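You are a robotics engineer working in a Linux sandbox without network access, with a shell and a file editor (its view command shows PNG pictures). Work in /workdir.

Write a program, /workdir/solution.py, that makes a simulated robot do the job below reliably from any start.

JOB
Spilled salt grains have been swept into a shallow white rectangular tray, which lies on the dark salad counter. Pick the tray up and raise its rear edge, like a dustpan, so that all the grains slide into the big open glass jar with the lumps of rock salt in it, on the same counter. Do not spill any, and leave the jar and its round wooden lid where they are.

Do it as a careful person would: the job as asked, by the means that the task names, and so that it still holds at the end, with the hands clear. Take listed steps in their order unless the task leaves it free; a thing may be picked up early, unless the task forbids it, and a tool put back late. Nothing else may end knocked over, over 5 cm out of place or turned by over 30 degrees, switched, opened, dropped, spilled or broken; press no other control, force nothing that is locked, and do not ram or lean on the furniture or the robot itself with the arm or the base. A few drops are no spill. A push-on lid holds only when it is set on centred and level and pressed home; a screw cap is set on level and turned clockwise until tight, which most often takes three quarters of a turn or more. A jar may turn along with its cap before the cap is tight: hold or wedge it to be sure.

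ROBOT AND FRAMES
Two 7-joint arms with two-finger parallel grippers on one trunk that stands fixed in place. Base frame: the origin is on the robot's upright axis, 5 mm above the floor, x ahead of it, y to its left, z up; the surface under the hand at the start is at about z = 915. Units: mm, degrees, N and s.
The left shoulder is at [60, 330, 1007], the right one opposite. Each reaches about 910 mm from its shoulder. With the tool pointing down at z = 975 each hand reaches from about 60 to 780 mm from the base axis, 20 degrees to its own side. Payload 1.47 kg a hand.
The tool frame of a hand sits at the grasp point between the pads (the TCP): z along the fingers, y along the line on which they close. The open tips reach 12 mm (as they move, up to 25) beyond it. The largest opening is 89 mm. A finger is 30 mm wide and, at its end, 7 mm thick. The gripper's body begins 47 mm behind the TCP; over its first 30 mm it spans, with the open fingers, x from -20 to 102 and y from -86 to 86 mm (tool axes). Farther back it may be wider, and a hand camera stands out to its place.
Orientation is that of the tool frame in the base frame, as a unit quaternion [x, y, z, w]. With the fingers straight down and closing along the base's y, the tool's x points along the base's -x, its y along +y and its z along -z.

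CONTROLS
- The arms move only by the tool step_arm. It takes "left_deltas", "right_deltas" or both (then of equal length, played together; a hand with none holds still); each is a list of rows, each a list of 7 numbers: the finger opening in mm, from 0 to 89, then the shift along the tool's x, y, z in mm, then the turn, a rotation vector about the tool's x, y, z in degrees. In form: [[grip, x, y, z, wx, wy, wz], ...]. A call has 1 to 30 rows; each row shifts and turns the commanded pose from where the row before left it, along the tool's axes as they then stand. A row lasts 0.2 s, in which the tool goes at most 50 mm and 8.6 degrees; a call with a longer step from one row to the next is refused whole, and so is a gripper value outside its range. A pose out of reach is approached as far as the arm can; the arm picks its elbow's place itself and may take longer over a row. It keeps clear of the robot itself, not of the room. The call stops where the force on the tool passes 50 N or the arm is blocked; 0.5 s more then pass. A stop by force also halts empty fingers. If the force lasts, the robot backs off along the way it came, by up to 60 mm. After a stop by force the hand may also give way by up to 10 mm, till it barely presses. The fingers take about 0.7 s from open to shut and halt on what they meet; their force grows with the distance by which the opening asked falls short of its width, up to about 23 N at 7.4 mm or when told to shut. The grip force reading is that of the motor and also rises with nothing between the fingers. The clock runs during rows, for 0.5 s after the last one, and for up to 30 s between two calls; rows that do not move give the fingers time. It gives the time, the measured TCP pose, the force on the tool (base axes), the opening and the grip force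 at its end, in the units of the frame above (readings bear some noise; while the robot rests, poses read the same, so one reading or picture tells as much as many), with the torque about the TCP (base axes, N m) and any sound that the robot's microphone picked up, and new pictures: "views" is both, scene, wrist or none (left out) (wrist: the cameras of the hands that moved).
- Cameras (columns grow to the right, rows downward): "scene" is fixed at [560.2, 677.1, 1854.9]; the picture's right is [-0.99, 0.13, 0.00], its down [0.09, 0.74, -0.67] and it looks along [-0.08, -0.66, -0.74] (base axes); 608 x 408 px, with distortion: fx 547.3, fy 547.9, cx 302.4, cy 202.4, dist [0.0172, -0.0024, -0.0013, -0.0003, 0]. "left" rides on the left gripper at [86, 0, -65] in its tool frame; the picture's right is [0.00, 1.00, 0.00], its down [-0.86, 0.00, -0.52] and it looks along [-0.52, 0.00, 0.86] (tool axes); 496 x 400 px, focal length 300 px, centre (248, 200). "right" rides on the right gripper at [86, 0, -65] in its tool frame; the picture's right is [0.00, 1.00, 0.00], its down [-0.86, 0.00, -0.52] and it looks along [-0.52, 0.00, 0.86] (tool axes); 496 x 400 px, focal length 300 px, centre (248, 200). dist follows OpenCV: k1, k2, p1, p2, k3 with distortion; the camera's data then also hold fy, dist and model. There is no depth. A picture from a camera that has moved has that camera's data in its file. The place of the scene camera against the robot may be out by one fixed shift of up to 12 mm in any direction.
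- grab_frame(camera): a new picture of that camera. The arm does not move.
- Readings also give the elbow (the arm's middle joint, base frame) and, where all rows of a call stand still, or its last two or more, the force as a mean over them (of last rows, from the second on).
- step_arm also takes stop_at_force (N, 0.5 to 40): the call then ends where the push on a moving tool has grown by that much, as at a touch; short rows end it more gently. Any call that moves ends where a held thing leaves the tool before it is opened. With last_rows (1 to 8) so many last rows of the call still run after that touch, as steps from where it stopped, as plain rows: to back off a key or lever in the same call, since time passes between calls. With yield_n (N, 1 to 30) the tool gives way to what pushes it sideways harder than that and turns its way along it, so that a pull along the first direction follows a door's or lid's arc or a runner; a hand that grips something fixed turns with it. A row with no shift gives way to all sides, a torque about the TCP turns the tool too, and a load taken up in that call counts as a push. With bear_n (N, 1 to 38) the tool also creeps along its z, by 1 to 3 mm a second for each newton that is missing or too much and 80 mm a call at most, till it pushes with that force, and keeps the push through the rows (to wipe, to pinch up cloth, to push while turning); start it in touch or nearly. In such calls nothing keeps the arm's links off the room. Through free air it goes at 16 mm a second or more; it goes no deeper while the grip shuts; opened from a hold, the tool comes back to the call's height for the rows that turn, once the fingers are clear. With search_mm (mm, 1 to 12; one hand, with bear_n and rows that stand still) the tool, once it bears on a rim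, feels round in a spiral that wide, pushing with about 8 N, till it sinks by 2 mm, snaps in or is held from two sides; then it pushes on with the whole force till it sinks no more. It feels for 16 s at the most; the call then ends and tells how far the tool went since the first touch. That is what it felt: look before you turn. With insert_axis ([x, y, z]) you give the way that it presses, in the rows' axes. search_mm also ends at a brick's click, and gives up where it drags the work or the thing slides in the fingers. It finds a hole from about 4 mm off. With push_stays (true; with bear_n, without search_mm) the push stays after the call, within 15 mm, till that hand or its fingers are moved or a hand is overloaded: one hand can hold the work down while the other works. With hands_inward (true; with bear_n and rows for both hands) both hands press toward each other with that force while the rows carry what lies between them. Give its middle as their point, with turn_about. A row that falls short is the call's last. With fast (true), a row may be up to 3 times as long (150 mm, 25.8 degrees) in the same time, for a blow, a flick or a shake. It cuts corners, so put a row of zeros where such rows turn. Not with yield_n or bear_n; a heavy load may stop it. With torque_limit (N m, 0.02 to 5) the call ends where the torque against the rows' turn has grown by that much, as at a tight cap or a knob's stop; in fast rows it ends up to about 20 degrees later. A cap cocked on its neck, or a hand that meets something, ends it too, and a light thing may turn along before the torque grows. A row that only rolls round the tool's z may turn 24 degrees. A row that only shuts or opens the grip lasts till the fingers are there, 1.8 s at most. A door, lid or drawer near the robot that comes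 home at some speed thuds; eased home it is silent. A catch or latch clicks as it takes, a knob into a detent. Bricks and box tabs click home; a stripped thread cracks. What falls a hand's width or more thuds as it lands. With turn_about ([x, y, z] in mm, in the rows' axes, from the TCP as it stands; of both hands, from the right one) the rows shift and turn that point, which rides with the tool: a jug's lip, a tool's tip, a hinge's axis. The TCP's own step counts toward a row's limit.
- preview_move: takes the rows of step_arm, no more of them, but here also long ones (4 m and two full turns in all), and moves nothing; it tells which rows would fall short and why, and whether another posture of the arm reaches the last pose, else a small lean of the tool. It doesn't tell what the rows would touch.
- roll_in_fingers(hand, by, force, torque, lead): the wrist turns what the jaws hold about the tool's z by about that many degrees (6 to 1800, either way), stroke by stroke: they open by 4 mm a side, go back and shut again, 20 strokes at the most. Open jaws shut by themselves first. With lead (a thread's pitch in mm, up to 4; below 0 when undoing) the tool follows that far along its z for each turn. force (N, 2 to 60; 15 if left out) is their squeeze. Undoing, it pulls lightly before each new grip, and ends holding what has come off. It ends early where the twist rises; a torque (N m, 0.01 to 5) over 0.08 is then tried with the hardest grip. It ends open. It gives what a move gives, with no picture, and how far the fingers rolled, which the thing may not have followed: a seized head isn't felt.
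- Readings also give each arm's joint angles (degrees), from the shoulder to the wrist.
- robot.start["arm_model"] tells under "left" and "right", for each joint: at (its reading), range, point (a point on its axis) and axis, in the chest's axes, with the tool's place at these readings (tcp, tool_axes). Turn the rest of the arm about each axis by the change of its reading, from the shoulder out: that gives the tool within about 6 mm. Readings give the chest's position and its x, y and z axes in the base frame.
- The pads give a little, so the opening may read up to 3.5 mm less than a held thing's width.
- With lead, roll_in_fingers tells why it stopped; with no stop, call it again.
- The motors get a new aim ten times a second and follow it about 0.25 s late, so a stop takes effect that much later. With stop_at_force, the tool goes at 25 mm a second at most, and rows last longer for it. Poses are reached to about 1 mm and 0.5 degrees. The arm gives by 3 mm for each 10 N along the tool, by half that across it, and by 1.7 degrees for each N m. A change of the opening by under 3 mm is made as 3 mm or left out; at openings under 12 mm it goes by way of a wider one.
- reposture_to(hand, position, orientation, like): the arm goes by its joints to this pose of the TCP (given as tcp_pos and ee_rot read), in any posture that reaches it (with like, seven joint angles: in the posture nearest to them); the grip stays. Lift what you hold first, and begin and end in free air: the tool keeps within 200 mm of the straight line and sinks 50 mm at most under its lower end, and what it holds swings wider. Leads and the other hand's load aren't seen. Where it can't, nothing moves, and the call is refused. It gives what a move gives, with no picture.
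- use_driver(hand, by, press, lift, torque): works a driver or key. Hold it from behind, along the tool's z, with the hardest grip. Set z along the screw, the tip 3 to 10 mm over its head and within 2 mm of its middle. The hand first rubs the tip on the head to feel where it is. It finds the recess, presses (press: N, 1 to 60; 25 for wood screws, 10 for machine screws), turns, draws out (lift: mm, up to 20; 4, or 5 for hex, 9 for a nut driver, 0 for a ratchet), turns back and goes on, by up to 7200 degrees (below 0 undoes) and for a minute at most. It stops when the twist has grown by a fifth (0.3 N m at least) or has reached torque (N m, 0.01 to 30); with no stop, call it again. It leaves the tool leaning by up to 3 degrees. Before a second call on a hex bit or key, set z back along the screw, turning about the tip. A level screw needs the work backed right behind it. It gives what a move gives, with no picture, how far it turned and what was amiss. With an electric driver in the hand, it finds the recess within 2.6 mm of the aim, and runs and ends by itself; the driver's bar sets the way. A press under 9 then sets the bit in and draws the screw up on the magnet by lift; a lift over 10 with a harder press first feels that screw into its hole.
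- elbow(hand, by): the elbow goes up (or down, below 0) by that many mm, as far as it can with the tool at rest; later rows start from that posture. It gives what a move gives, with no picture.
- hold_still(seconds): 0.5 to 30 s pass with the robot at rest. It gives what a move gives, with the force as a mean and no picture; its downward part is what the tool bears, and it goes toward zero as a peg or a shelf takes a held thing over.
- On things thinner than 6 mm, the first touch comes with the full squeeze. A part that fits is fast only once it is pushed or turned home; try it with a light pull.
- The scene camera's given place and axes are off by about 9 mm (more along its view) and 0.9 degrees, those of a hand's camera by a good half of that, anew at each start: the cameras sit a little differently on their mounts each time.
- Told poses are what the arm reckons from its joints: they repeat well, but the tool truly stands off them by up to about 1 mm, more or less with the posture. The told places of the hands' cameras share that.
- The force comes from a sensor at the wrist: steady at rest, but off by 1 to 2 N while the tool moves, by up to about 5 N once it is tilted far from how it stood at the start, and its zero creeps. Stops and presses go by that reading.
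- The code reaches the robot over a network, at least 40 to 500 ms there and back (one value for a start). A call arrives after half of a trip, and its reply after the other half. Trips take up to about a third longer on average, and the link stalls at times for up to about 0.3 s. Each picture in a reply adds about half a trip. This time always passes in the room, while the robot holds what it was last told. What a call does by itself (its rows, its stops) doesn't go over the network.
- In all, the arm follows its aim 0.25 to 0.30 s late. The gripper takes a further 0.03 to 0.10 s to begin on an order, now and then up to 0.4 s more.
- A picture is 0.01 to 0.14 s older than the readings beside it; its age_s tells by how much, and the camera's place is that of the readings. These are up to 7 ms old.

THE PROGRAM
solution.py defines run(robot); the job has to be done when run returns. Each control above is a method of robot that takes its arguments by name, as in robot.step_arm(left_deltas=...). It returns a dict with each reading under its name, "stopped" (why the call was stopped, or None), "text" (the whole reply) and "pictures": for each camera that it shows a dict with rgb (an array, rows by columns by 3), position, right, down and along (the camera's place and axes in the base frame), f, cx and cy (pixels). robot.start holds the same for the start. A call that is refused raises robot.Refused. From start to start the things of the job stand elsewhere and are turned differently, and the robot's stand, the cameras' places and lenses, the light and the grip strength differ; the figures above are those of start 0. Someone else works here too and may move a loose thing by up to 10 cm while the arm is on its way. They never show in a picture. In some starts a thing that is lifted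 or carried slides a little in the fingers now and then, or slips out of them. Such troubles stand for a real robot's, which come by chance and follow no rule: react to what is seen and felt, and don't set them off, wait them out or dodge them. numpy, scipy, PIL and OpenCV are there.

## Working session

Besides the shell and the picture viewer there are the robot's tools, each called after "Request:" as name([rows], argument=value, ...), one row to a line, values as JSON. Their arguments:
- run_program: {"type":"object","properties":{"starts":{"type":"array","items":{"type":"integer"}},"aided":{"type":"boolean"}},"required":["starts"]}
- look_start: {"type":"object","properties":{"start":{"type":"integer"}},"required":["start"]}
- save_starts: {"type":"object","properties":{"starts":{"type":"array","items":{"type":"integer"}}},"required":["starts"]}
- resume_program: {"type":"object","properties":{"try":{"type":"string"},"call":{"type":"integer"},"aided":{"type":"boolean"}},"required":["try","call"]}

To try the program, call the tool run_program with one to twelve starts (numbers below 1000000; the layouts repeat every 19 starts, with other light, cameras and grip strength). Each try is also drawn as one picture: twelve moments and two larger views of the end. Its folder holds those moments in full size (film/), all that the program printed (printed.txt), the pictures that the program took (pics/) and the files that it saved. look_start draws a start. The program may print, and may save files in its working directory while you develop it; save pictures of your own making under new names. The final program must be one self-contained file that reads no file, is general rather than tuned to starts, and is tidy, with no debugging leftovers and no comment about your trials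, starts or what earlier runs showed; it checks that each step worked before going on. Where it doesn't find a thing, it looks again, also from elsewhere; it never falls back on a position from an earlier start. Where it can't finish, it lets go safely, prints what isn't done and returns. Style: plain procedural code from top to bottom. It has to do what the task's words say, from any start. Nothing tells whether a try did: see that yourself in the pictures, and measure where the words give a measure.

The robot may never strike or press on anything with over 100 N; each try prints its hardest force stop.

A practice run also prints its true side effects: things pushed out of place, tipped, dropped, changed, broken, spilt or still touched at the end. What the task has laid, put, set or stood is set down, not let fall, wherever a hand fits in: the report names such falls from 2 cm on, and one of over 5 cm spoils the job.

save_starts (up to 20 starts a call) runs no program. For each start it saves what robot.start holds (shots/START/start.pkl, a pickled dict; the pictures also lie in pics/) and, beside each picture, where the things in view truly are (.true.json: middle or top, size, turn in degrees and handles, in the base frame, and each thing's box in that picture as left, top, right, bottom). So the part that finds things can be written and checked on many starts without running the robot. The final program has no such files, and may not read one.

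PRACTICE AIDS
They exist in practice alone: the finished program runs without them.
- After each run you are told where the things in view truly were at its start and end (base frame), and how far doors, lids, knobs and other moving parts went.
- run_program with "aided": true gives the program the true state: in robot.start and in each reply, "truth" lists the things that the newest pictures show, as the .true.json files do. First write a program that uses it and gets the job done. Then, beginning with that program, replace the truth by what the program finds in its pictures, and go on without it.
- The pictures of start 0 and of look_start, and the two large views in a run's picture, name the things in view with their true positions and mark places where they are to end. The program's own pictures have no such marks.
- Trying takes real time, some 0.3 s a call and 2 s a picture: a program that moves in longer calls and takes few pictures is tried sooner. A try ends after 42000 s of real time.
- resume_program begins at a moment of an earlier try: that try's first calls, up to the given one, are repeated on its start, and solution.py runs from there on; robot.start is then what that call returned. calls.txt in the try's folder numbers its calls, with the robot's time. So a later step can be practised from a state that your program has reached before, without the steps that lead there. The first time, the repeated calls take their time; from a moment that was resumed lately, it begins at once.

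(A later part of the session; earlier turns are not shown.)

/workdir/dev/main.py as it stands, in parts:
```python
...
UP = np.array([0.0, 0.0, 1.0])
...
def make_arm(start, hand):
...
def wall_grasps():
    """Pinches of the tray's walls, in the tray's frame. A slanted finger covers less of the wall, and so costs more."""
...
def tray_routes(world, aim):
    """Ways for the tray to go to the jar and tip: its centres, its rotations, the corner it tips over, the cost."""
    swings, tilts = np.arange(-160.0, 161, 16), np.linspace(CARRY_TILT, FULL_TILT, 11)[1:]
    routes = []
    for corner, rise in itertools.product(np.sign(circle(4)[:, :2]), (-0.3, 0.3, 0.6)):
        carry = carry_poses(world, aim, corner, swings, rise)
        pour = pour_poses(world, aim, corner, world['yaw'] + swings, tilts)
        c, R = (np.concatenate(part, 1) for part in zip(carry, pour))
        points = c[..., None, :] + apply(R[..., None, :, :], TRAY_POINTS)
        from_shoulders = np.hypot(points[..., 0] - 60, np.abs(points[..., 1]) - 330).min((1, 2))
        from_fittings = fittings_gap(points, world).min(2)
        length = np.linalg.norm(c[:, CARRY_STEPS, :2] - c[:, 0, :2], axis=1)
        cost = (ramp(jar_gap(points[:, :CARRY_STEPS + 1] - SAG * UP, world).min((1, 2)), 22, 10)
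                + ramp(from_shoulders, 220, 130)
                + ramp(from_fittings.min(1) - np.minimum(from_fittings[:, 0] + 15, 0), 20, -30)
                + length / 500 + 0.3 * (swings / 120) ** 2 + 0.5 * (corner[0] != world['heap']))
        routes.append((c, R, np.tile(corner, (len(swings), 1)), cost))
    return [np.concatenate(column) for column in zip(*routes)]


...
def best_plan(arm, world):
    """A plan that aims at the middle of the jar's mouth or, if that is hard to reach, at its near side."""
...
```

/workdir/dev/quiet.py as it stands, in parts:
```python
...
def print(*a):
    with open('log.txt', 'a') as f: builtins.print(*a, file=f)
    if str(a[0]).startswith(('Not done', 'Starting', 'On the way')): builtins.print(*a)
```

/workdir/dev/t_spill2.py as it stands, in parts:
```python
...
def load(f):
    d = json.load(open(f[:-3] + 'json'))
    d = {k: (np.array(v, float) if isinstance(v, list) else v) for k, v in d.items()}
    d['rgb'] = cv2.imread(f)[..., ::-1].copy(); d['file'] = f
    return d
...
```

```bash
cd /workdir && cat dev/test_main.py; cat dev/t_rand.py; cat dev/wrap.py; cat dev/quiet.py; ls runs | tail -30; nproc
```

```text
import pickle,json,glob,sys,time
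exec(open('dev/main.py').read())
def th(tr,n):
    t=[t for t in tr if n in t['name']]; return t[0] if t else None
G=list(itertools.product(('+x','-x','+y','-y'), (-0.5, 0, 0.5),(-40, -28, -15, 0, 15, 28, 40), (1, -1)))
for s in range(19):
    st=pickle.load(open(f'shots/{s}/start.pkl','rb'))
    tr=json.load(open(f'shots/{s}/pics/000_scene.true.json'))
    tr=tr if isinstance(tr,list) else tr['things']
    T,J=th(tr,'tray'),th(tr,'big salt jar')
    world=dict(counter=915.,yaw=0.)
    t0=time.time()
    a=find_tray(st['pictures']['scene'],AREA_CENTRE,AREA_HALF,world); b=find_jar(st['pictures']['scene'],AREA_CENTRE,AREA_HALF,world,0.3)
    t1=time.time()
    world=dict(counter=T['foot_top_z'][0],tray=np.array(T['centre'][:2]),yaw=T['yaw'],jar=np.array(J['centre'][:2]),heap=-1)
    out=[]
    for h in('left','right'):
        arm=dict(make_arm(st,h),faults=[]); P=best_plan(arm,world)
        out.append('%s %.1f %s v%d/%d'%(h[0],P['cost'],G[P['grasp']] if 'grasp' in P else '',len(viewpoints(arm,world['tray'],world)),len(viewpoints(arm,world['jar'],world))))
    print(s,(a['place']-world['tray']).round(),round((a['yaw']-T['yaw']+90)%180-90,1),(b['place']-world['jar']).round(),'|',*out,'t %.1f %.1f'%(t1-t0,time.time()-t1))
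import pickle, sys, os, time
os.environ['OMP_NUM_THREADS'] = os.environ['OPENBLAS_NUM_THREADS'] = '1'
exec(open(sys.argv[1]).read())
from multiprocessing import Pool
st = pickle.load(open('shots/0/start.pkl', 'rb'))
def layout(k):
    if k == 0: return dict(counter=926., tray=np.array([512., -215]), yaw=103., jar=np.array([913., -218]), heap=-1)
    rng = np.random.default_rng(k)
    while True:
        t, j = rng.uniform([430, -330], [880, 360]), rng.uniform([380, -250], [920, 250])
        if 255 < np.linalg.norm(t - j) < 560 and np.linalg.norm(t) < 890:
            return dict(counter=rng.uniform(910, 930), tray=t, yaw=rng.uniform(-180, 180), jar=j, heap=-1)
def f(k):
    w = layout(k); t0 = time.process_time()
    return [best_plan(make_arm(st, h), w)['cost'] for h in ('left', 'right')] + [time.process_time() - t0]
if __name__ == '__main__':
    n = int(sys.argv[2])
    with Pool(os.cpu_count()) as pool: C = np.array(pool.map(f, range(n)))
    c = C[:, :2].min(1)
    print('over 5/8/15:', (c > 5).sum(), (c > 8).sum(), (c > 15).sum(), 'of', n, 'time %.1f max %.1f' % (C[:, 2].mean(), C[:, 2].max()))
    for k in np.flatnonzero(c > 8)[:25]:
        w = layout(k); print(k, w['tray'].round(), round(w['yaw']), w['jar'].round(), C[k, :2].round(1))


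# ======== development wrapper
import pickle, time
_S = dict(truth=None, pics=[], ref=None, last=None, t=0)
def _th(n):
    t = [t for t in (_S['truth'] or []) if n in t['name']]
    return t[0] if t else None
class _Proxy:
    def __init__(s, robot):
        s.robot, s.start, s.Refused = robot, robot.start, robot.Refused
        _S['truth'] = robot.start.get('truth')
    def __getattr__(s, name):
        def call(**kw):
            try:
                r = getattr(s.robot, name)(**kw)
            except s.Refused as e:
                print('  REFUSED', name, str(e)[:200]); raise
            if r.get('truth'):
                old = {t['name']: t for t in _S['truth'] or []}
                for t in r['truth']:
                    o = old.get(t['name'])
                    if o and any(n in t['name'] for n in ('salad tray', 'big salt', 'jar lid')) and 'centre' in t and np.linalg.norm(np.subtract(o['centre'], t['centre'])) > 5 and not ('tray' in t['name'] and _S['ref'] is not None):
                        print('  TRUE MOVE', _S['t'], name, t['name'], o['centre'], t['centre'], o.get('yaw'), t.get('yaw'))
                    old[t['name']] = t
                _S['truth'] = list(old.values())
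            _S['t'] = r.get('time_s', _S['t'])
            if name == 'preview_move' and 'every row' not in r['text']: print('  PREVIEW', r['text'][:400])
            if r.get('stopped') and 'as much as was asked' not in r['stopped']: print('  STOP', _S['t'], r['stopped'][:90])
            if name in ('step_arm', 'reposture_to', 'hold_still'):
                _S['last'] = {k: v for k, v in r.items() if k not in ('pictures', 'truth')}
                if 'out of reach' in r['text']: print('  REACH', [l for l in r['text'].split('\n') if 'reach' in l][0][:200])
            if name == 'grab_frame':
                _S['pics'].append((_S.get('tag'), kw['camera'], r['pictures'][kw['camera']], _S['truth'], _S['last']))
            if name == 'step_arm':
                hand = 'left' if 'left_deltas' in kw else 'right'
                T = _th('tray'); w = r[hand + '_grip_width']
                if kw[hand + '_deltas'][0][0] == 0 and T:
                    p, R = np.array(r[hand + '_tcp_pos']), Rot.from_quat(r[hand + '_ee_rot']).as_matrix()
                    c = R.T @ (T['centre'] - p)
                    if _S['ref'] is None: _S['ref'] = c; _S['prev'] = c; _S['upv'] = R.T @ UP; print('  shut w', w, r[hand + '_grip_force'])
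                    tilt = np.degrees(np.arccos(np.clip((R @ _S['upv'])[2], -1, 1)))
                    if np.linalg.norm(c - _S['prev']) > 2.5 or w < 1.2:
                        print('  slide t', _S['t'], (c - _S['ref']).round(), 'tilt', T['tilt'], round(tilt), 'h', round(p[2] - _S['counter']), 'w', w); _S['prev'] = c
                        if w > 1.2:
                            f = s.robot.grab_frame(camera=hand); _S['pics'].append(('slid', hand, f['pictures'][hand], _S['truth'], _S['last']))
                elif kw[hand + '_deltas'][0][0] > 0: _S['ref'] = None
            return r
        return call
def _hook(name, after):
    f = globals()[name]
    def g(*a, **k):
        _S['tag'] = name
        out = f(*a, **k); after(out, *a); return out
    globals()[name] = g
def _seek(out, robot, arm, find, place, world):
    T = _th('tray' if find is find_tray else 'big salt')
    if out and T:
        print('seek', find.__name__, arm['hand'], (out['place'] - T['centre'][:2]).round(1), 'yaw %.1f scale %.3f' % ((out['yaw'] - T['yaw'] + 90) % 180 - 90, out['scale']) if 'yaw' in out else '', 't', _S['t'])
    else: print('seek', find.__name__, out and out['place'].round(1))
_hook('seek', _seek)
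_hook('fit_mount', lambda out, sights, z: print('mount', out[0].round(1), 'n', len(sights), 'miss %.1f' % out[2], 'z err', round(out[1] - 28 - _S['counter'], 1)))
_hook('measure_mount', lambda *a: None)
_hook('find_grains', lambda out, *a: print('grains', out.sum()))
_G = list(itertools.product(('+x', '-x', '+y', '-y'), (-0.5, 0, 0.5), (-40, -28, -15, 0, 15, 28, 40), (1, -1)))
_hook('best_plan', lambda out, arm, world: print('plan', arm['hand'], round(out['cost'], 1), _G[out['grasp']] if 'grasp' in out else ''))
_hook('watch', lambda *a: None)
_hook('sign_of_turning', lambda out, *a: print('turning %.2f' % out))
_hook('find_spill', lambda out, *a: print('spill', out.sum()))
_hook('jar_in_place', lambda out, pictures, world: (not out or len(world['jar_seen']) < 2) and print('jar_in_place', out, list(world['jar_seen'])))
_hook('approach', lambda *a: None)
def _pinch(out, robot, arm, plan):
    print('pinch', (plan['R'].T @ (arm['pose'][0] - plan['p'])).round(1), _S['last'][arm['hand'] + '_wrist_force'], 't', _S['t'])
    _S['tag'] = 'shut'; robot.grab_frame(camera=arm['hand'])
_hook('pinch', _pinch)
_hook('carry_and_pour', lambda *a: None)
_hook('put_back', lambda out, robot, arm, plan: print('down', (arm['pose'][0] - plan['p']).round(1), 't', _S['t']))
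_run = run
def run(robot):
    proxy = _Proxy(robot)
    _S['counter'] = _th('tray')['foot_top_z'][0] if _th('tray') else 920
    try:
        _run(proxy)
    finally:
        pickle.dump(_S['pics'], open('pics.pkl', 'wb'))
import builtins
def print(*a):
    with open('log.txt', 'a') as f: builtins.print(*a, file=f)
    if str(a[0]).startswith(('Not done', 'Starting', 'On the way')): builtins.print(*a)
019_start1901
019_start1902
019_start1903
019_start1904
019_start1905
019_start1906
019_start1907
019_start1908
019_start1909
020_start1909
021_start1909
022_start1909
023_start1909
023_start88
023_start89
023_start90
023_start91
023_start92
023_start93
023_start94
024_start103
024_start104
024_start110
024_start112
025_start112
026_start112
027_start112
028_start112
029_start112
030_start112
2
```

```bash
cd /workdir && cat > dev/t_heap.py <<'EOF'
import pickle,json,sys,os
os.environ['OMP_NUM_THREADS'] = os.environ['OPENBLAS_NUM_THREADS'] = '1'
src=open('dev/main.py').read().replace("0.5 * (corner[0] != world['heap'])","world['hw'] * (corner[0] != world['heap'])")
exec(src)
from multiprocessing import Pool
def th(tr,n):
    t=[t for t in tr if n in t['name']]; return t[0] if t else None
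G=list(itertools.product(('+x','-x','+y','-y'), (-0.5, 0, 0.5),(-40, -28, -15, 0, 15, 28, 40), (1, -1)))
WG=wall_grasps()
def f(s):
    st=pickle.load(open(f'shots/{s}/start.pkl','rb'))
    tr=json.load(open(f'shots/{s}/pics/000_scene.true.json'))
    tr=tr if isinstance(tr,list) else tr['things']
    T,J=th(tr,'tray'),th(tr,'big salt jar')
    out=[]
    for hw in (0.5,1.5,3):
        world=dict(counter=T['foot_top_z'][0],tray=np.array(T['centre'][:2]),yaw=T['yaw'],jar=np.array(J['centre'][:2]),heap=-1,hw=hw)
        h,P=min(((h,best_plan(make_arm(st,h),world)) for h in('left','right')),key=lambda x:x[1]['cost'])
        Rt=P['path'][15][1]@WG[P['grasp']]['R'].T
        corner=np.sign(-(Rt.T@UP)[:2]).astype(int)
        far=corner[0]!=-1
        out.append('%s %.1f %-22s %s'%(h[0],P['cost']-hw*far,G[P['grasp']],'FAR ' if far else 'near'))
    return '%2d '%s+' | '.join(out)
with Pool(2) as p:
    for l in p.map(f,range(19)): print(l)
EOF
python3 dev/t_heap.py
```

```text
 0 l 2.0 ('-y', 0, 0, -1)       near | l 2.0 ('-y', 0, 0, -1)       near | l 2.0 ('-y', 0, 0, -1)       near
 1 r 3.6 ('-x', 0, -40, 1)      FAR  | r 3.6 ('-x', 0, -40, 1)      FAR  | l 5.6 ('+y', -0.5, -40, 1)   near
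 2 l 2.1 ('-y', -0.5, -15, 1)   near | l 2.1 ('-y', -0.5, -15, 1)   near | l 2.1 ('-y', -0.5, -15, 1)   near
 3 r 1.6 ('+y', -0.5, -28, 1)   FAR  | r 1.6 ('+y', -0.5, -28, 1)   FAR  | r 3.2 ('+x', 0, 40, -1)      near
 4 l 1.1 ('+x', 0.5, 15, -1)    near | l 1.1 ('+x', 0.5, 15, -1)    near | l 1.1 ('+x', 0.5, 15, -1)    near
 5 l 2.5 ('+x', 0, 15, 1)       near | l 2.5 ('+x', 0, 15, 1)       near | l 2.5 ('+x', 0, 15, 1)       near
 6 l 1.5 ('+y', 0, 0, -1)       near | l 1.5 ('+y', 0, 0, -1)       near | l 1.5 ('+y', 0, 0, -1)       near
 7 l 1.7 ('+y', 0, 15, -1)      near | l 1.7 ('+y', 0, 15, -1)      near | l 1.7 ('+y', 0, 15, -1)      near
 8 l 2.5 ('+x', 0.5, 28, -1)    near | l 2.5 ('+x', 0.5, 28, -1)    near | l 2.5 ('+x', 0.5, 28, -1)    near
 9 r 3.1 ('+y', -0.5, -40, 1)   FAR  | r 3.1 ('+y', -0.5, -40, 1)   FAR  | r 4.8 ('-y', -0.5, -28, 1)   near
10 r 3.0 ('+x', 0.5, 40, -1)    near | r 3.0 ('+x', 0.5, 40, -1)    near | r 3.0 ('+x', 0.5, 40, -1)    near
11 l 1.7 ('+y', 0.5, 28, -1)    near | l 1.7 ('+y', 0.5, 28, -1)    near | l 1.7 ('+y', 0.5, 28, -1)    near
12 r 1.8 ('+x', -0.5, -15, 1)   near | r 1.8 ('+x', -0.5, -15, 1)   near | r 1.8 ('+x', -0.5, -15, 1)   near
13 l 1.6 ('+x', 0.5, 28, -1)    near | l 1.6 ('+x', 0.5, 28, -1)    near | l 1.6 ('+x', 0.5, 28, -1)    near
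14 r 1.6 ('-y', -0.5, -15, 1)   near | r 1.6 ('-y', -0.5, -15, 1)   near | r 1.6 ('-y', -0.5, -15, 1)   near
15 r 3.3 ('-x', -0.5, -40, 1)   FAR  | r 4.2 ('+x', -0.5, -40, 1)   near | r 4.2 ('+x', -0.5, -40, 1)   near
16 r 3.4 ('+x', -0.5, -40, 1)   near | r 3.4 ('+x', -0.5, -40, 1)   near | r 3.4 ('+x', -0.5, -40, 1)   near
17 r 3.7 ('-x', -0.5, -40, 1)   FAR  | r 3.7 ('-x', -0.5, -40, 1)   FAR  | r 3.7 ('-x', -0.5, -40, 1)   FAR 
18 r 2.4 ('+x', -0.5, -28, 1)   near | r 2.4 ('+x', -0.5, -28, 1)   near | r 2.4 ('+x', -0.5, -28, 1)   near
```

Request:
run_program(starts=[3800,3801,3802,3803,3804,3805,3806,3807,3808,3809])

```text
start 3800: the program ran to its end; ended at 125 s after 64 calls; force stops 0; side effects: none; picture: runs/031_start3800/film.png
truly, at the start (base frame, mm): shallow salad tray middle [765.0, 84.0, 929.0], turned -127.0 degrees; big salt jar middle [428.0, 95.0, 1002.0], turned 174.0 degrees; rock salt lump middle [375.0, 100.0, 948.0], turned 174.0 degrees; rock salt lump middle [418.0, 146.0, 948.0], turned 14.0 degrees; rock salt lump middle [406.0, 46.0, 948.0], turned -136.0 degrees; rock salt lump middle [428.0, 95.0, 948.0], turned 64.0 degrees
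truly, at the end (base frame, mm): shallow salad tray middle [888.0, 268.0, 936.0], turned -76.0 degrees; big salt jar middle [428.0, 95.0, 1002.0], turned 174.0 degrees; rock salt lump middle [474.0, 120.0, 948.0], turned -36.0 degrees
The grains are in the jar, and the empty tray lies on the counter.

start 3801: the program ran to its end; ended at 118 s after 62 calls; force stops 0; side effects: none; picture: runs/031_start3801/film.png
truly, at the start (base frame, mm): shallow salad tray middle [874.0, -22.0, 937.0], turned 98.0 degrees; big salt jar middle [431.0, 110.0, 1010.0], turned 156.0 degrees; rock salt lump middle [382.0, 132.0, 956.0], turned 156.0 degrees; rock salt lump middle [395.0, 71.0, 956.0], turned -154.0 degrees; rock salt lump middle [431.0, 111.0, 956.0], turned 46.0 degrees; rock salt lump middle [437.0, 162.0, 956.0], turned -4.0 degrees; rock salt lump middle [457.0, 64.0, 956.0], turned -104.0 degrees; rock salt lump middle [482.0, 121.0, 956.0], turned -54.0 degrees
truly, at the end (base frame, mm): shallow salad tray middle [874.0, -19.0, 937.0], turned 98.0 degrees; big salt jar middle [431.0, 110.0, 1010.0], turned 156.0 degrees; rock salt lump middle [457.0, 64.0, 956.0], turned -104.0 degrees; rock salt lump middle [482.0, 121.0, 956.0], turned -54.0 degrees
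The grains are in the jar, and the empty tray lies on the counter.

start 3802: the program ran to its end; ended at 135 s after 62 calls; force stops 0; side effects: none; picture: runs/031_start3802/film.png
truly, at the start (base frame, mm): shallow salad tray middle [777.0, 149.0, 932.0], turned -56.0 degrees; big salt jar middle [393.0, -132.0, 1006.0], turned 41.0 degrees; rock salt lump middle [340.0, -136.0, 951.0], turned 141.0 degrees; rock salt lump middle [372.0, -83.0, 951.0], turned 91.0 degrees; rock salt lump middle [393.0, -133.0, 951.0], turned -69.0 degrees; rock salt lump middle [380.0, -183.0, 951.0], turned -169.0 degrees; rock salt lump middle [433.0, -97.0, 951.0], turned 41.0 degrees; rock salt lump middle [437.0, -159.0, 951.0], turned -119.0 degrees
truly, at the end (base frame, mm): shallow salad tray middle [777.0, 149.0, 932.0], turned -56.0 degrees; big salt jar middle [393.0, -132.0, 1006.0], turned 41.0 degrees; wooden jar lid middle [446.0, -398.0, 939.0], turned 86.0 degrees
The grains are in the jar, and the empty tray lies on the counter.

start 3803: the program ran to its end; ended at 106 s after 62 calls; force stops 0; side effects: none; picture: runs/031_start3803/film.png
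truly, at the start (base frame, mm): shallow salad tray middle [781.0, 37.0, 933.0], turned -172.0 degrees; big salt jar middle [524.0, 82.0, 1006.0], turned 101.0 degrees; rock salt lump middle [472.0, 89.0, 952.0], turned 151.0 degrees; rock salt lump middle [515.0, 134.0, 952.0], turned 101.0 degrees
truly, at the end (base frame, mm): shallow salad tray middle [782.0, 39.0, 933.0], turned -174.0 degrees; big salt jar middle [524.0, 82.0, 1006.0], turned 101.0 degrees; rock salt lump middle [562.0, 46.0, 952.0], turned -109.0 degrees; rock salt lump middle [570.0, 106.0, 952.0], turned -59.0 degrees; rock salt lump middle [525.0, 82.0, 952.0], turned -9.0 degrees; rock salt lump middle [501.0, 35.0, 952.0], turned -159.0 degrees; rock salt lump middle [515.0, 134.0, 952.0], turned 101.0 degrees; rock salt lump middle [472.0, 89.0, 952.0], turned 151.0 degrees; wooden jar lid middle [509.0, -248.0, 940.0], turned 86.0 degrees
The grains are in the jar, and the empty tray lies on the counter.

start 3804: the program ran to its end; ended at 122 s after 62 calls; force stops 0; side effects: none; picture: runs/031_start3804/film.png
truly, at the start (base frame, mm): shallow salad tray middle [694.0, 247.0, 936.0], turned 137.0 degrees; big salt jar middle [540.0, -8.0, 1009.0], turned 6.0 degrees; wooden jar lid middle [359.0, -432.0, 943.0], turned 92.0 degrees; rock salt lump middle [501.0, -42.0, 955.0], turned 156.0 degrees
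truly, at the end (base frame, mm): shallow salad tray middle [695.0, 246.0, 936.0], turned 137.0 degrees; big salt jar middle [540.0, -8.0, 1009.0], turned 6.0 degrees; rock salt lump middle [551.0, 44.0, 955.0], turned 56.0 degrees; rock salt lump middle [593.0, -2.0, 955.0], turned 6.0 degrees; rock salt lump middle [494.0, 19.0, 955.0], turned 106.0 degrees; rock salt lump middle [540.0, -9.0, 955.0], turned -104.0 degrees; rock salt lump middle [560.0, -55.0, 955.0], turned -154.0 degrees; wooden jar lid middle [359.0, -432.0, 943.0], turned 92.0 degrees; rock salt lump middle [501.0, -42.0, 955.0], turned 156.0 degrees
The grains are in the jar, and the empty tray lies on the counter.

start 3805: the program ran to its end; ended at 130 s after 62 calls; force stops 0; side effects: none; picture: runs/031_start3805/film.png
truly, at the start (base frame, mm): shallow salad tray middle [761.0, 356.0, 934.0], turned 174.0 degrees; big salt jar middle [413.0, 114.0, 1008.0], turned -18.0 degrees; wooden jar lid middle [546.0, -333.0, 941.0], turned 96.0 degrees; rock salt lump middle [383.0, 157.0, 953.0], turned 82.0 degrees; rock salt lump middle [363.0, 98.0, 953.0], turned 132.0 degrees
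truly, at the end (base frame, mm): shallow salad tray middle [763.0, 360.0, 934.0], turned 175.0 degrees; big salt jar middle [413.0, 114.0, 1008.0], turned -18.0 degrees; rock salt lump middle [445.0, 156.0, 953.0], turned 32.0 degrees; rock salt lump middle [464.0, 97.0, 953.0], turned -18.0 degrees
The grains are in the jar, and the empty tray lies on the counter.

start 3806: the program ran to its end; ended at 135 s after 66 calls; force stops 0; side effects: none; picture: runs/031_start3806/film.png
truly, at the start (base frame, mm): shallow salad tray middle [670.0, 228.0, 927.0], turned 46.0 degrees; big salt jar middle [390.0, 162.0, 1001.0], turned 0.0 degrees; wooden jar lid middle [330.0, -426.0, 934.0], turned 91.0 degrees; rock salt lump middle [346.0, 190.0, 946.0], turned 99.0 degrees; rock salt lump middle [350.0, 127.0, 946.0], turned 150.0 degrees; rock salt lump middle [389.0, 163.0, 946.0], turned -111.0 degrees; rock salt lump middle [405.0, 214.0, 946.0], turned 50.0 degrees
truly, at the end (base frame, mm): shallow salad tray middle [848.0, 130.0, 928.0], turned 32.0 degrees; big salt jar middle [390.0, 162.0, 1001.0], turned 0.0 degrees; rock salt lump middle [442.0, 163.0, 946.0], turned 0.0 degrees; rock salt lump middle [403.0, 114.0, 946.0], turned -160.0 degrees; rock salt lump middle [405.0, 214.0, 946.0], turned 50.0 degrees; rock salt lump middle [389.0, 163.0, 946.0], turned -111.0 degrees; wooden jar lid middle [330.0, -426.0, 934.0], turned 91.0 degrees
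The grains are in the jar, and the empty tray lies on the counter.

start 3807: the program ran to its end; ended at 176 s after 85 calls; force stops 0; side effects: none; picture: runs/031_start3807/film.png
truly, at the start (base frame, mm): shallow salad tray middle [736.0, 161.0, 925.0], turned 43.0 degrees; big salt jar middle [439.0, -124.0, 999.0], turned -63.0 degrees; rock salt lump middle [393.0, -100.0, 944.0], turned 87.0 degrees; rock salt lump middle [402.0, -161.0, 944.0], turned 137.0 degrees; rock salt lump middle [438.0, -125.0, 944.0], turned -173.0 degrees; rock salt lump middle [448.0, -72.0, 944.0], turned 37.0 degrees; rock salt lump middle [463.0, -172.0, 944.0], turned -63.0 degrees; rock salt lump middle [492.0, -116.0, 944.0], turned -13.0 degrees
truly, at the end (base frame, mm): shallow salad tray middle [735.0, 154.0, 925.0], turned 43.0 degrees; big salt jar middle [439.0, -124.0, 999.0], turned -63.0 degrees; wooden jar lid middle [364.0, -422.0, 932.0], turned 87.0 degrees; rock salt lump middle [448.0, -72.0, 944.0], turned 37.0 degrees; rock salt lump middle [492.0, -116.0, 944.0], turned -13.0 degrees
Starting over: the tray slipped out of the fingers
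The grains are in the jar, and the empty tray lies on the counter.

start 3808: the program ran to its end; ended at 136 s after 62 calls; force stops 0; side effects: none; picture: runs/031_start3808/film.png
truly, at the start (base frame, mm): shallow salad tray middle [433.0, -122.0, 925.0], turned 11.0 degrees; big salt jar middle [820.0, 100.0, 999.0], turned -129.0 degrees
truly, at the end (base frame, mm): shallow salad tray middle [432.0, -122.0, 925.0], turned 12.0 degrees; big salt jar middle [820.0, 100.0, 999.0], turned -129.0 degrees; menu stand middle [412.0, -801.0, 1187.0], turned -89.0 degrees
The grains are in the jar, and the empty tray lies on the counter.

start 3809: the program ran to its end; ended at 147 s after 64 calls; force stops 0; side effects: none; picture: runs/031_start3809/film.png
truly, at the start (base frame, mm): shallow salad tray middle [508.0, -219.0, 940.0], turned 103.0 degrees; big salt jar middle [876.0, -233.0, 1013.0], turned 59.0 degrees
truly, at the end (base frame, mm): shallow salad tray middle [508.0, -219.0, 940.0], turned 103.0 degrees; big salt jar middle [876.0, -233.0, 1013.0], turned 59.0 degrees; rock salt lump middle [827.0, -253.0, 959.0], turned 159.0 degrees; rock salt lump middle [842.0, -193.0, 959.0], turned 109.0 degrees
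The grains are in the jar, and the empty tray lies on the counter.
```

View /workdir/runs/031_start3800/film.png

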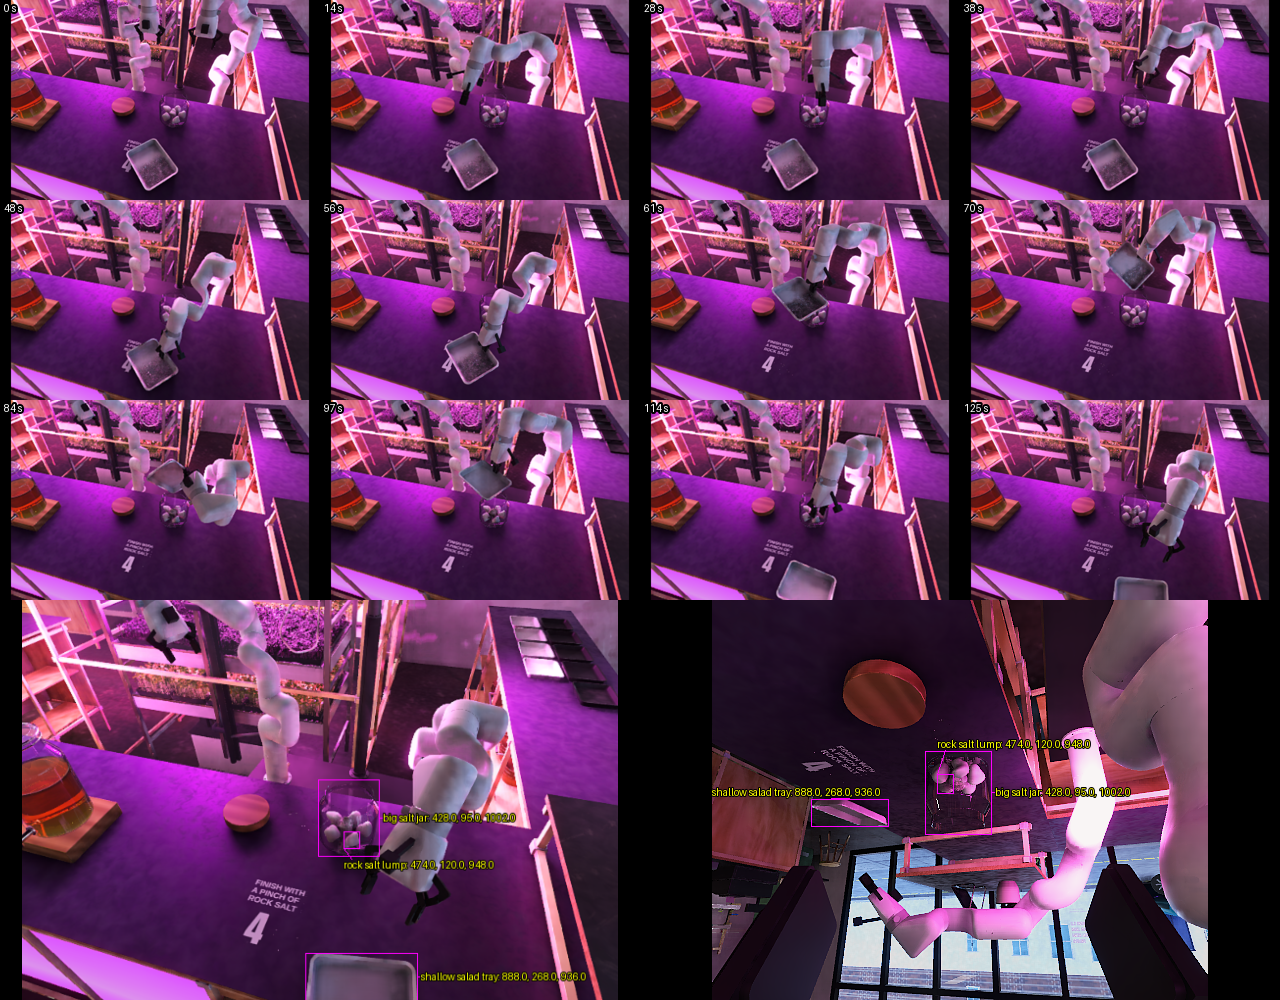

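```bash
cd /workdir && cut -c1-200 runs/031_start3800/calls.txt | tail -42; ls runs/031_start3800/pics | tr '\n' ' '; ls runs/031_start3800/film; echo; cut -c1-200 runs/031_start3806/calls.txt | tail -24
```

```text
23 42.4 s grab_frame
24 42.6 s grab_frame
25 42.9 s grab_frame
26 45.0 s step_arm
27 45.2 s grab_frame
28 47.9 s step_arm
29 49.3 s step_arm
30 51.6 s step_arm
31 52.7 s step_arm
32 53.9 s step_arm
33 55.8 s step_arm
34 56.0 s grab_frame
35 56.2 s grab_frame
36 60.8 s step_arm
37 61.0 s grab_frame
38 61.2 s grab_frame
39 65.1 s step_arm
40 65.2 s grab_frame
41 65.5 s grab_frame
42 70.2 s step_arm
43 70.3 s grab_frame
44 70.5 s grab_frame
45 77.7 s step_arm
46 84.3 s step_arm
47 88.4 s step_arm
48 90.5 s hold_still
49 90.7 s preview_move
50 97.3 s step_arm
51 102.0 s step_arm
52 107.0 s step_arm
53 108.4 s step_arm
54 109.7 s step_arm
55 111.2 s step_arm
56 113.8 s step_arm
57 115.3 s step_arm
58 117.4 s reposture_to
59 117.6 s grab_frame
60 119.8 s reposture_to
61 122.2 s reposture_to
62 122.4 s grab_frame
63 124.6 s reposture_to
64 124.7 s grab_frame
000_left.json 000_left.png 000_right.json 000_right.png 000_scene.json 000_scene.png 004_left.json 004_left.png 007_left.json 007_left.png 009_left.json 009_left.png 012_left.json 012_left.png 015_left.json 015_left.png 017_left.json 017_left.png 020_left.json 020_left.png 022_left.json 022_left.png 023_scene.json 023_scene.png 024_right.json 024_right.png 028_scene.json 028_scene.png 029_right.json 029_right.png 030_left.json 030_left.png 032_left.json 032_left.png 041_scene.json 041_scene.png 042_right.json 042_right.png 044_scene.json 044_scene.png 045_right.json 045_right.png 047_scene.json 047_scene.png 048_right.json 048_right.png 050_scene.json 050_scene.png 051_right.json 051_right.png 072_left.json 072_left.png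 076_left.json 076_left.png 078_left.json 078_left.png 00_0s.png
01_14s.png
02_28s.png
03_38s.png
04_48s.png
05_56s.png
06_61s.png
07_70s.png
08_84s.png
09_97s.png
10_114s.png
11_125s.png

43 74.3 s grab_frame
44 74.6 s grab_frame
45 81.8 s step_arm
46 88.5 s step_arm
47 92.7 s step_arm
48 94.9 s hold_still
49 95.1 s preview_move
50 102.0 s step_arm
51 105.0 s step_arm
52 110.1 s step_arm
53 111.4 s step_arm
54 112.7 s step_arm
55 114.3 s step_arm
56 116.8 s step_arm
57 118.3 s step_arm
58 120.4 s reposture_to
59 120.6 s grab_frame
60 122.2 s reposture_to
61 125.1 s reposture_to
62 125.3 s grab_frame
63 130.3 s reposture_to
64 130.6 s grab_frame
65 134.7 s reposture_to
66 135.0 s grab_frame
```

```bash
cd /workdir && python3 - <<'EOF'
import cv2,numpy as np,glob
def row(d,names): return np.hstack([cv2.imread(f'{d}/pics/{n}.png') for n in names])
a=row('runs/031_start3800',['022_left','072_left','076_left','078_left'])
fs=sorted(glob.glob('runs/031_start3806/pics/*_left.png'))[-4:]
print(fs)
b=np.hstack([cv2.imread(f) for f in fs])
cv2.imwrite('dev/v.png',np.vstack([a,b]))
EOF
```

```text
['runs/031_start3806/pics/073_left.png', 'runs/031_start3806/pics/077_left.png', 'runs/031_start3806/pics/079_left.png', 'runs/031_start3806/pics/082_left.png']
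```

View /workdir/dev/v.png

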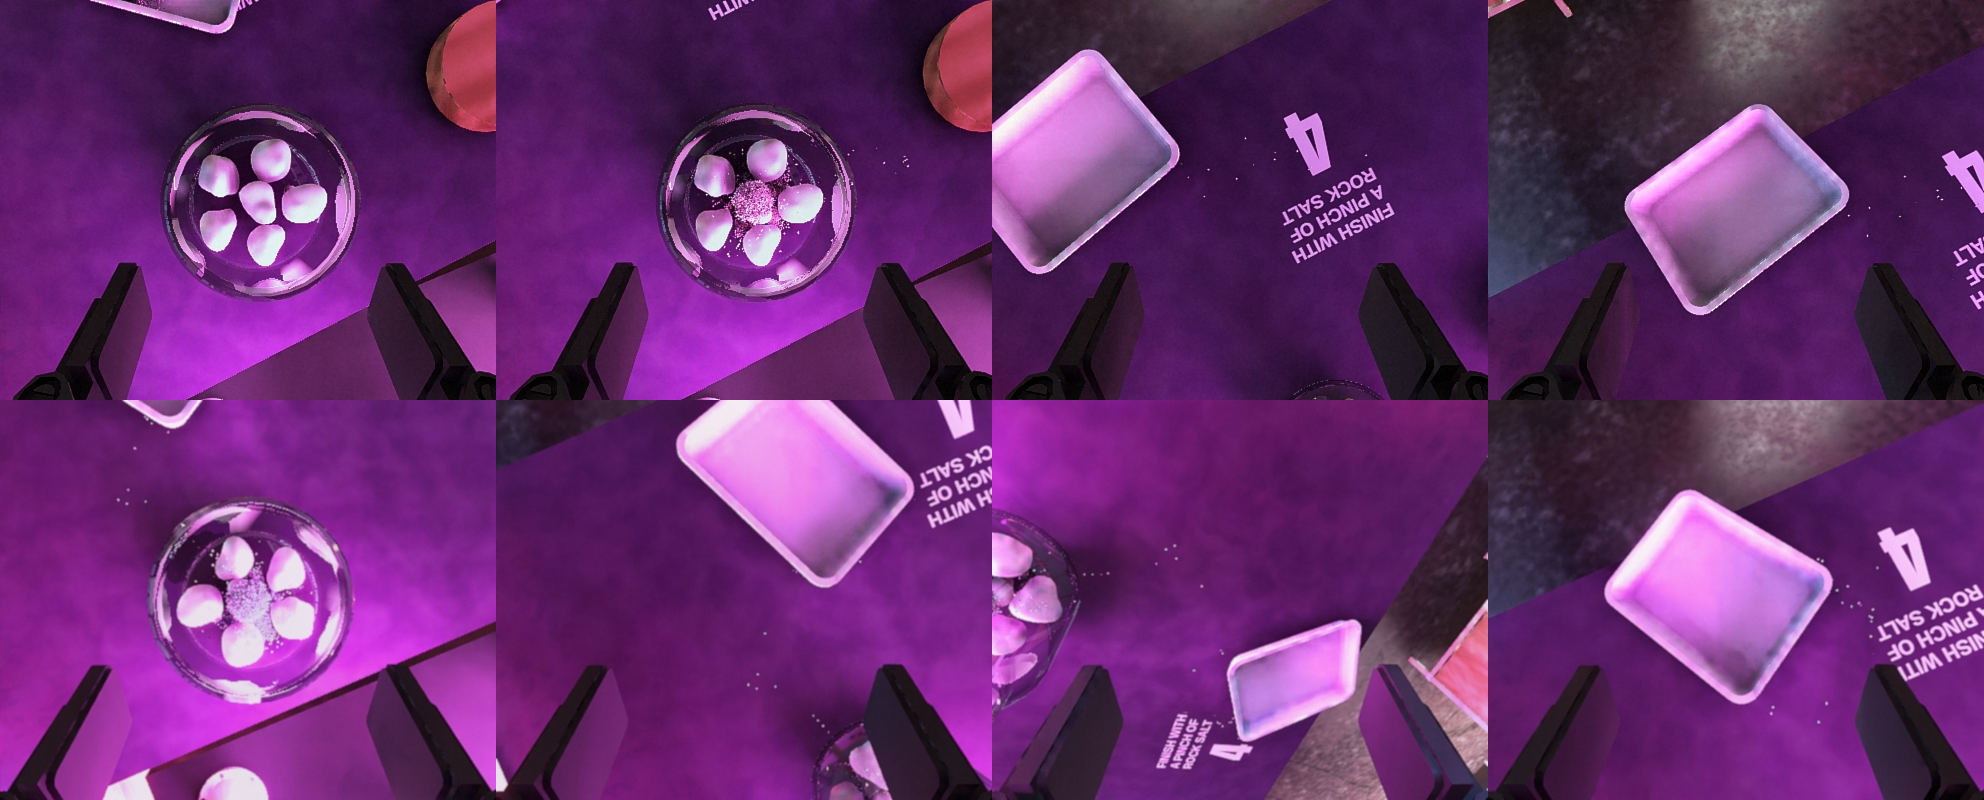

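View /workdir/runs/031_start3806/film.png

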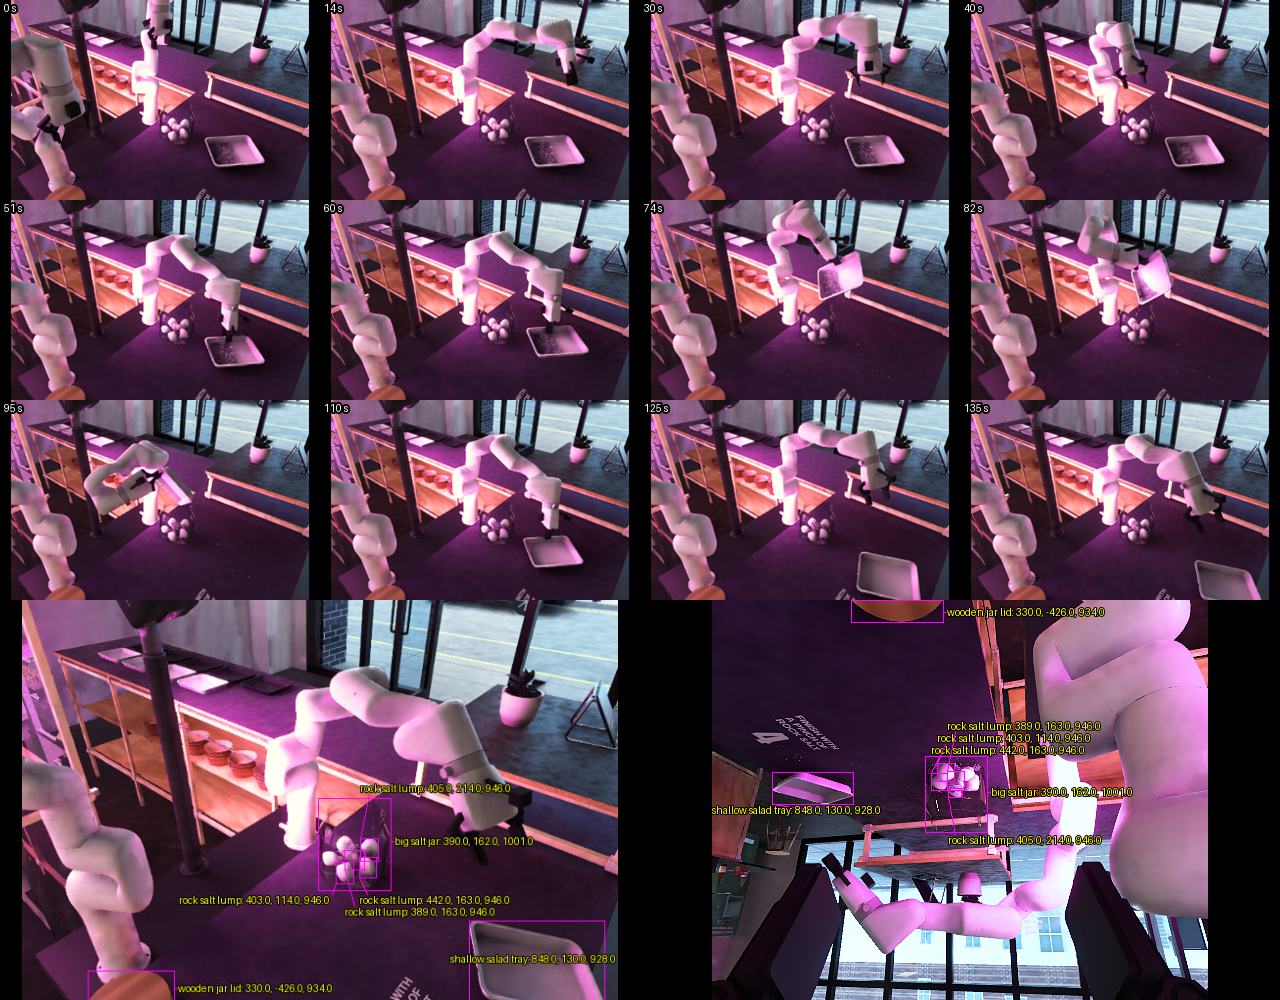

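```bash
cd /workdir && ls runs/031_start3806/pics/*.png | xargs -n1 basename | tr '\n' ' '; python3 - <<'EOF'
import cv2,numpy as np,glob
d='runs/031_start3806'
fs=sorted(glob.glob(d+'/pics/*_scene.png'))[-5:]+[d+'/film/07_82s.png']
ims=[]
for f in fs:
    im=cv2.imread(f); print(f,im.shape)
    im=im[90:408,320:608]
    im=(255*(im/255.)**0.7).astype(np.uint8)
    ims.append(cv2.resize(im,None,fx=2.2,fy=2.2,interpolation=cv2.INTER_CUBIC))
cv2.imwrite('dev/v.png',np.vstack([np.hstack(ims[:3]),np.hstack(ims[3:])]))
EOF
```

```text
000_left.png 000_right.png 000_scene.png 004_left.png 007_left.png 009_left.png 012_left.png 015_left.png 017_left.png 020_left.png 022_left.png 023_scene.png 024_right.png 028_scene.png 029_right.png 030_left.png 032_left.png 041_scene.png 042_right.png 044_scene.png 045_right.png 047_scene.png 048_right.png 051_scene.png 052_right.png 073_left.png 077_left.png 079_left.png 082_left.png runs/031_start3806/pics/028_scene.png (408, 608, 3)
runs/031_start3806/pics/041_scene.png (408, 608, 3)
runs/031_start3806/pics/044_scene.png (408, 608, 3)
runs/031_start3806/pics/047_scene.png (408, 608, 3)
runs/031_start3806/pics/051_scene.png (408, 608, 3)
runs/031_start3806/film/07_82s.png (400, 640, 3)Traceback (most recent call last):
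  File "<stdin>", line 10, in <module>
    return _nx.concatenate(arrs, 1, dtype=dtype, casting=casting)
           ~~~~~~~~~~~~~~~^^^^^^^^^^^^^^^^^^^^^^^^^^^^^^^^^^^^^^^
ValueError: all the input array dimensions except for the concatenation axis must match exactly, but along dimension 0, the array at index 0 has size 700 and the array at index 2 has size 682
```

View /workdir/dev/v.png

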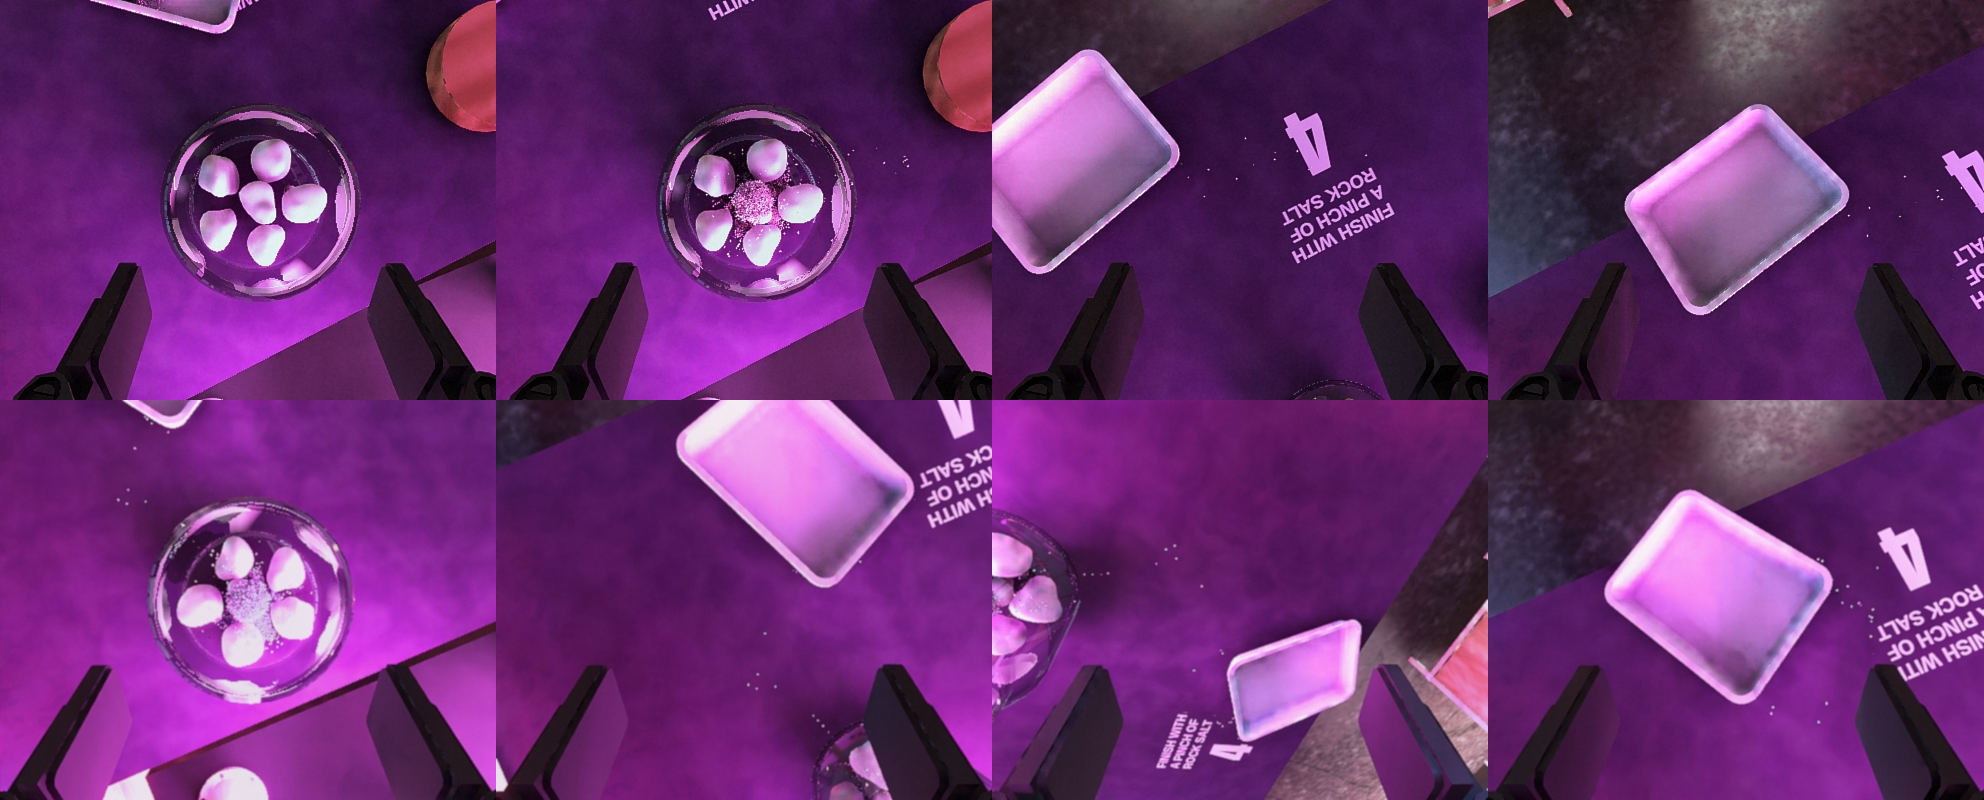

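```bash
cd /workdir && python3 - <<'EOF'
import cv2,numpy as np,glob
d='runs/031_start3806'
fs=sorted(glob.glob(d+'/pics/*_scene.png'))[-5:]
ims=[]
for f in fs:
    im=cv2.imread(f)
    ims.append((255*(im/255.)**0.8).astype(np.uint8))
ims.append(0*ims[0])
cv2.imwrite('dev/v.png',np.vstack([np.hstack(ims[:3]),np.hstack(ims[3:])]))
EOF
```

```text
(no output)
```

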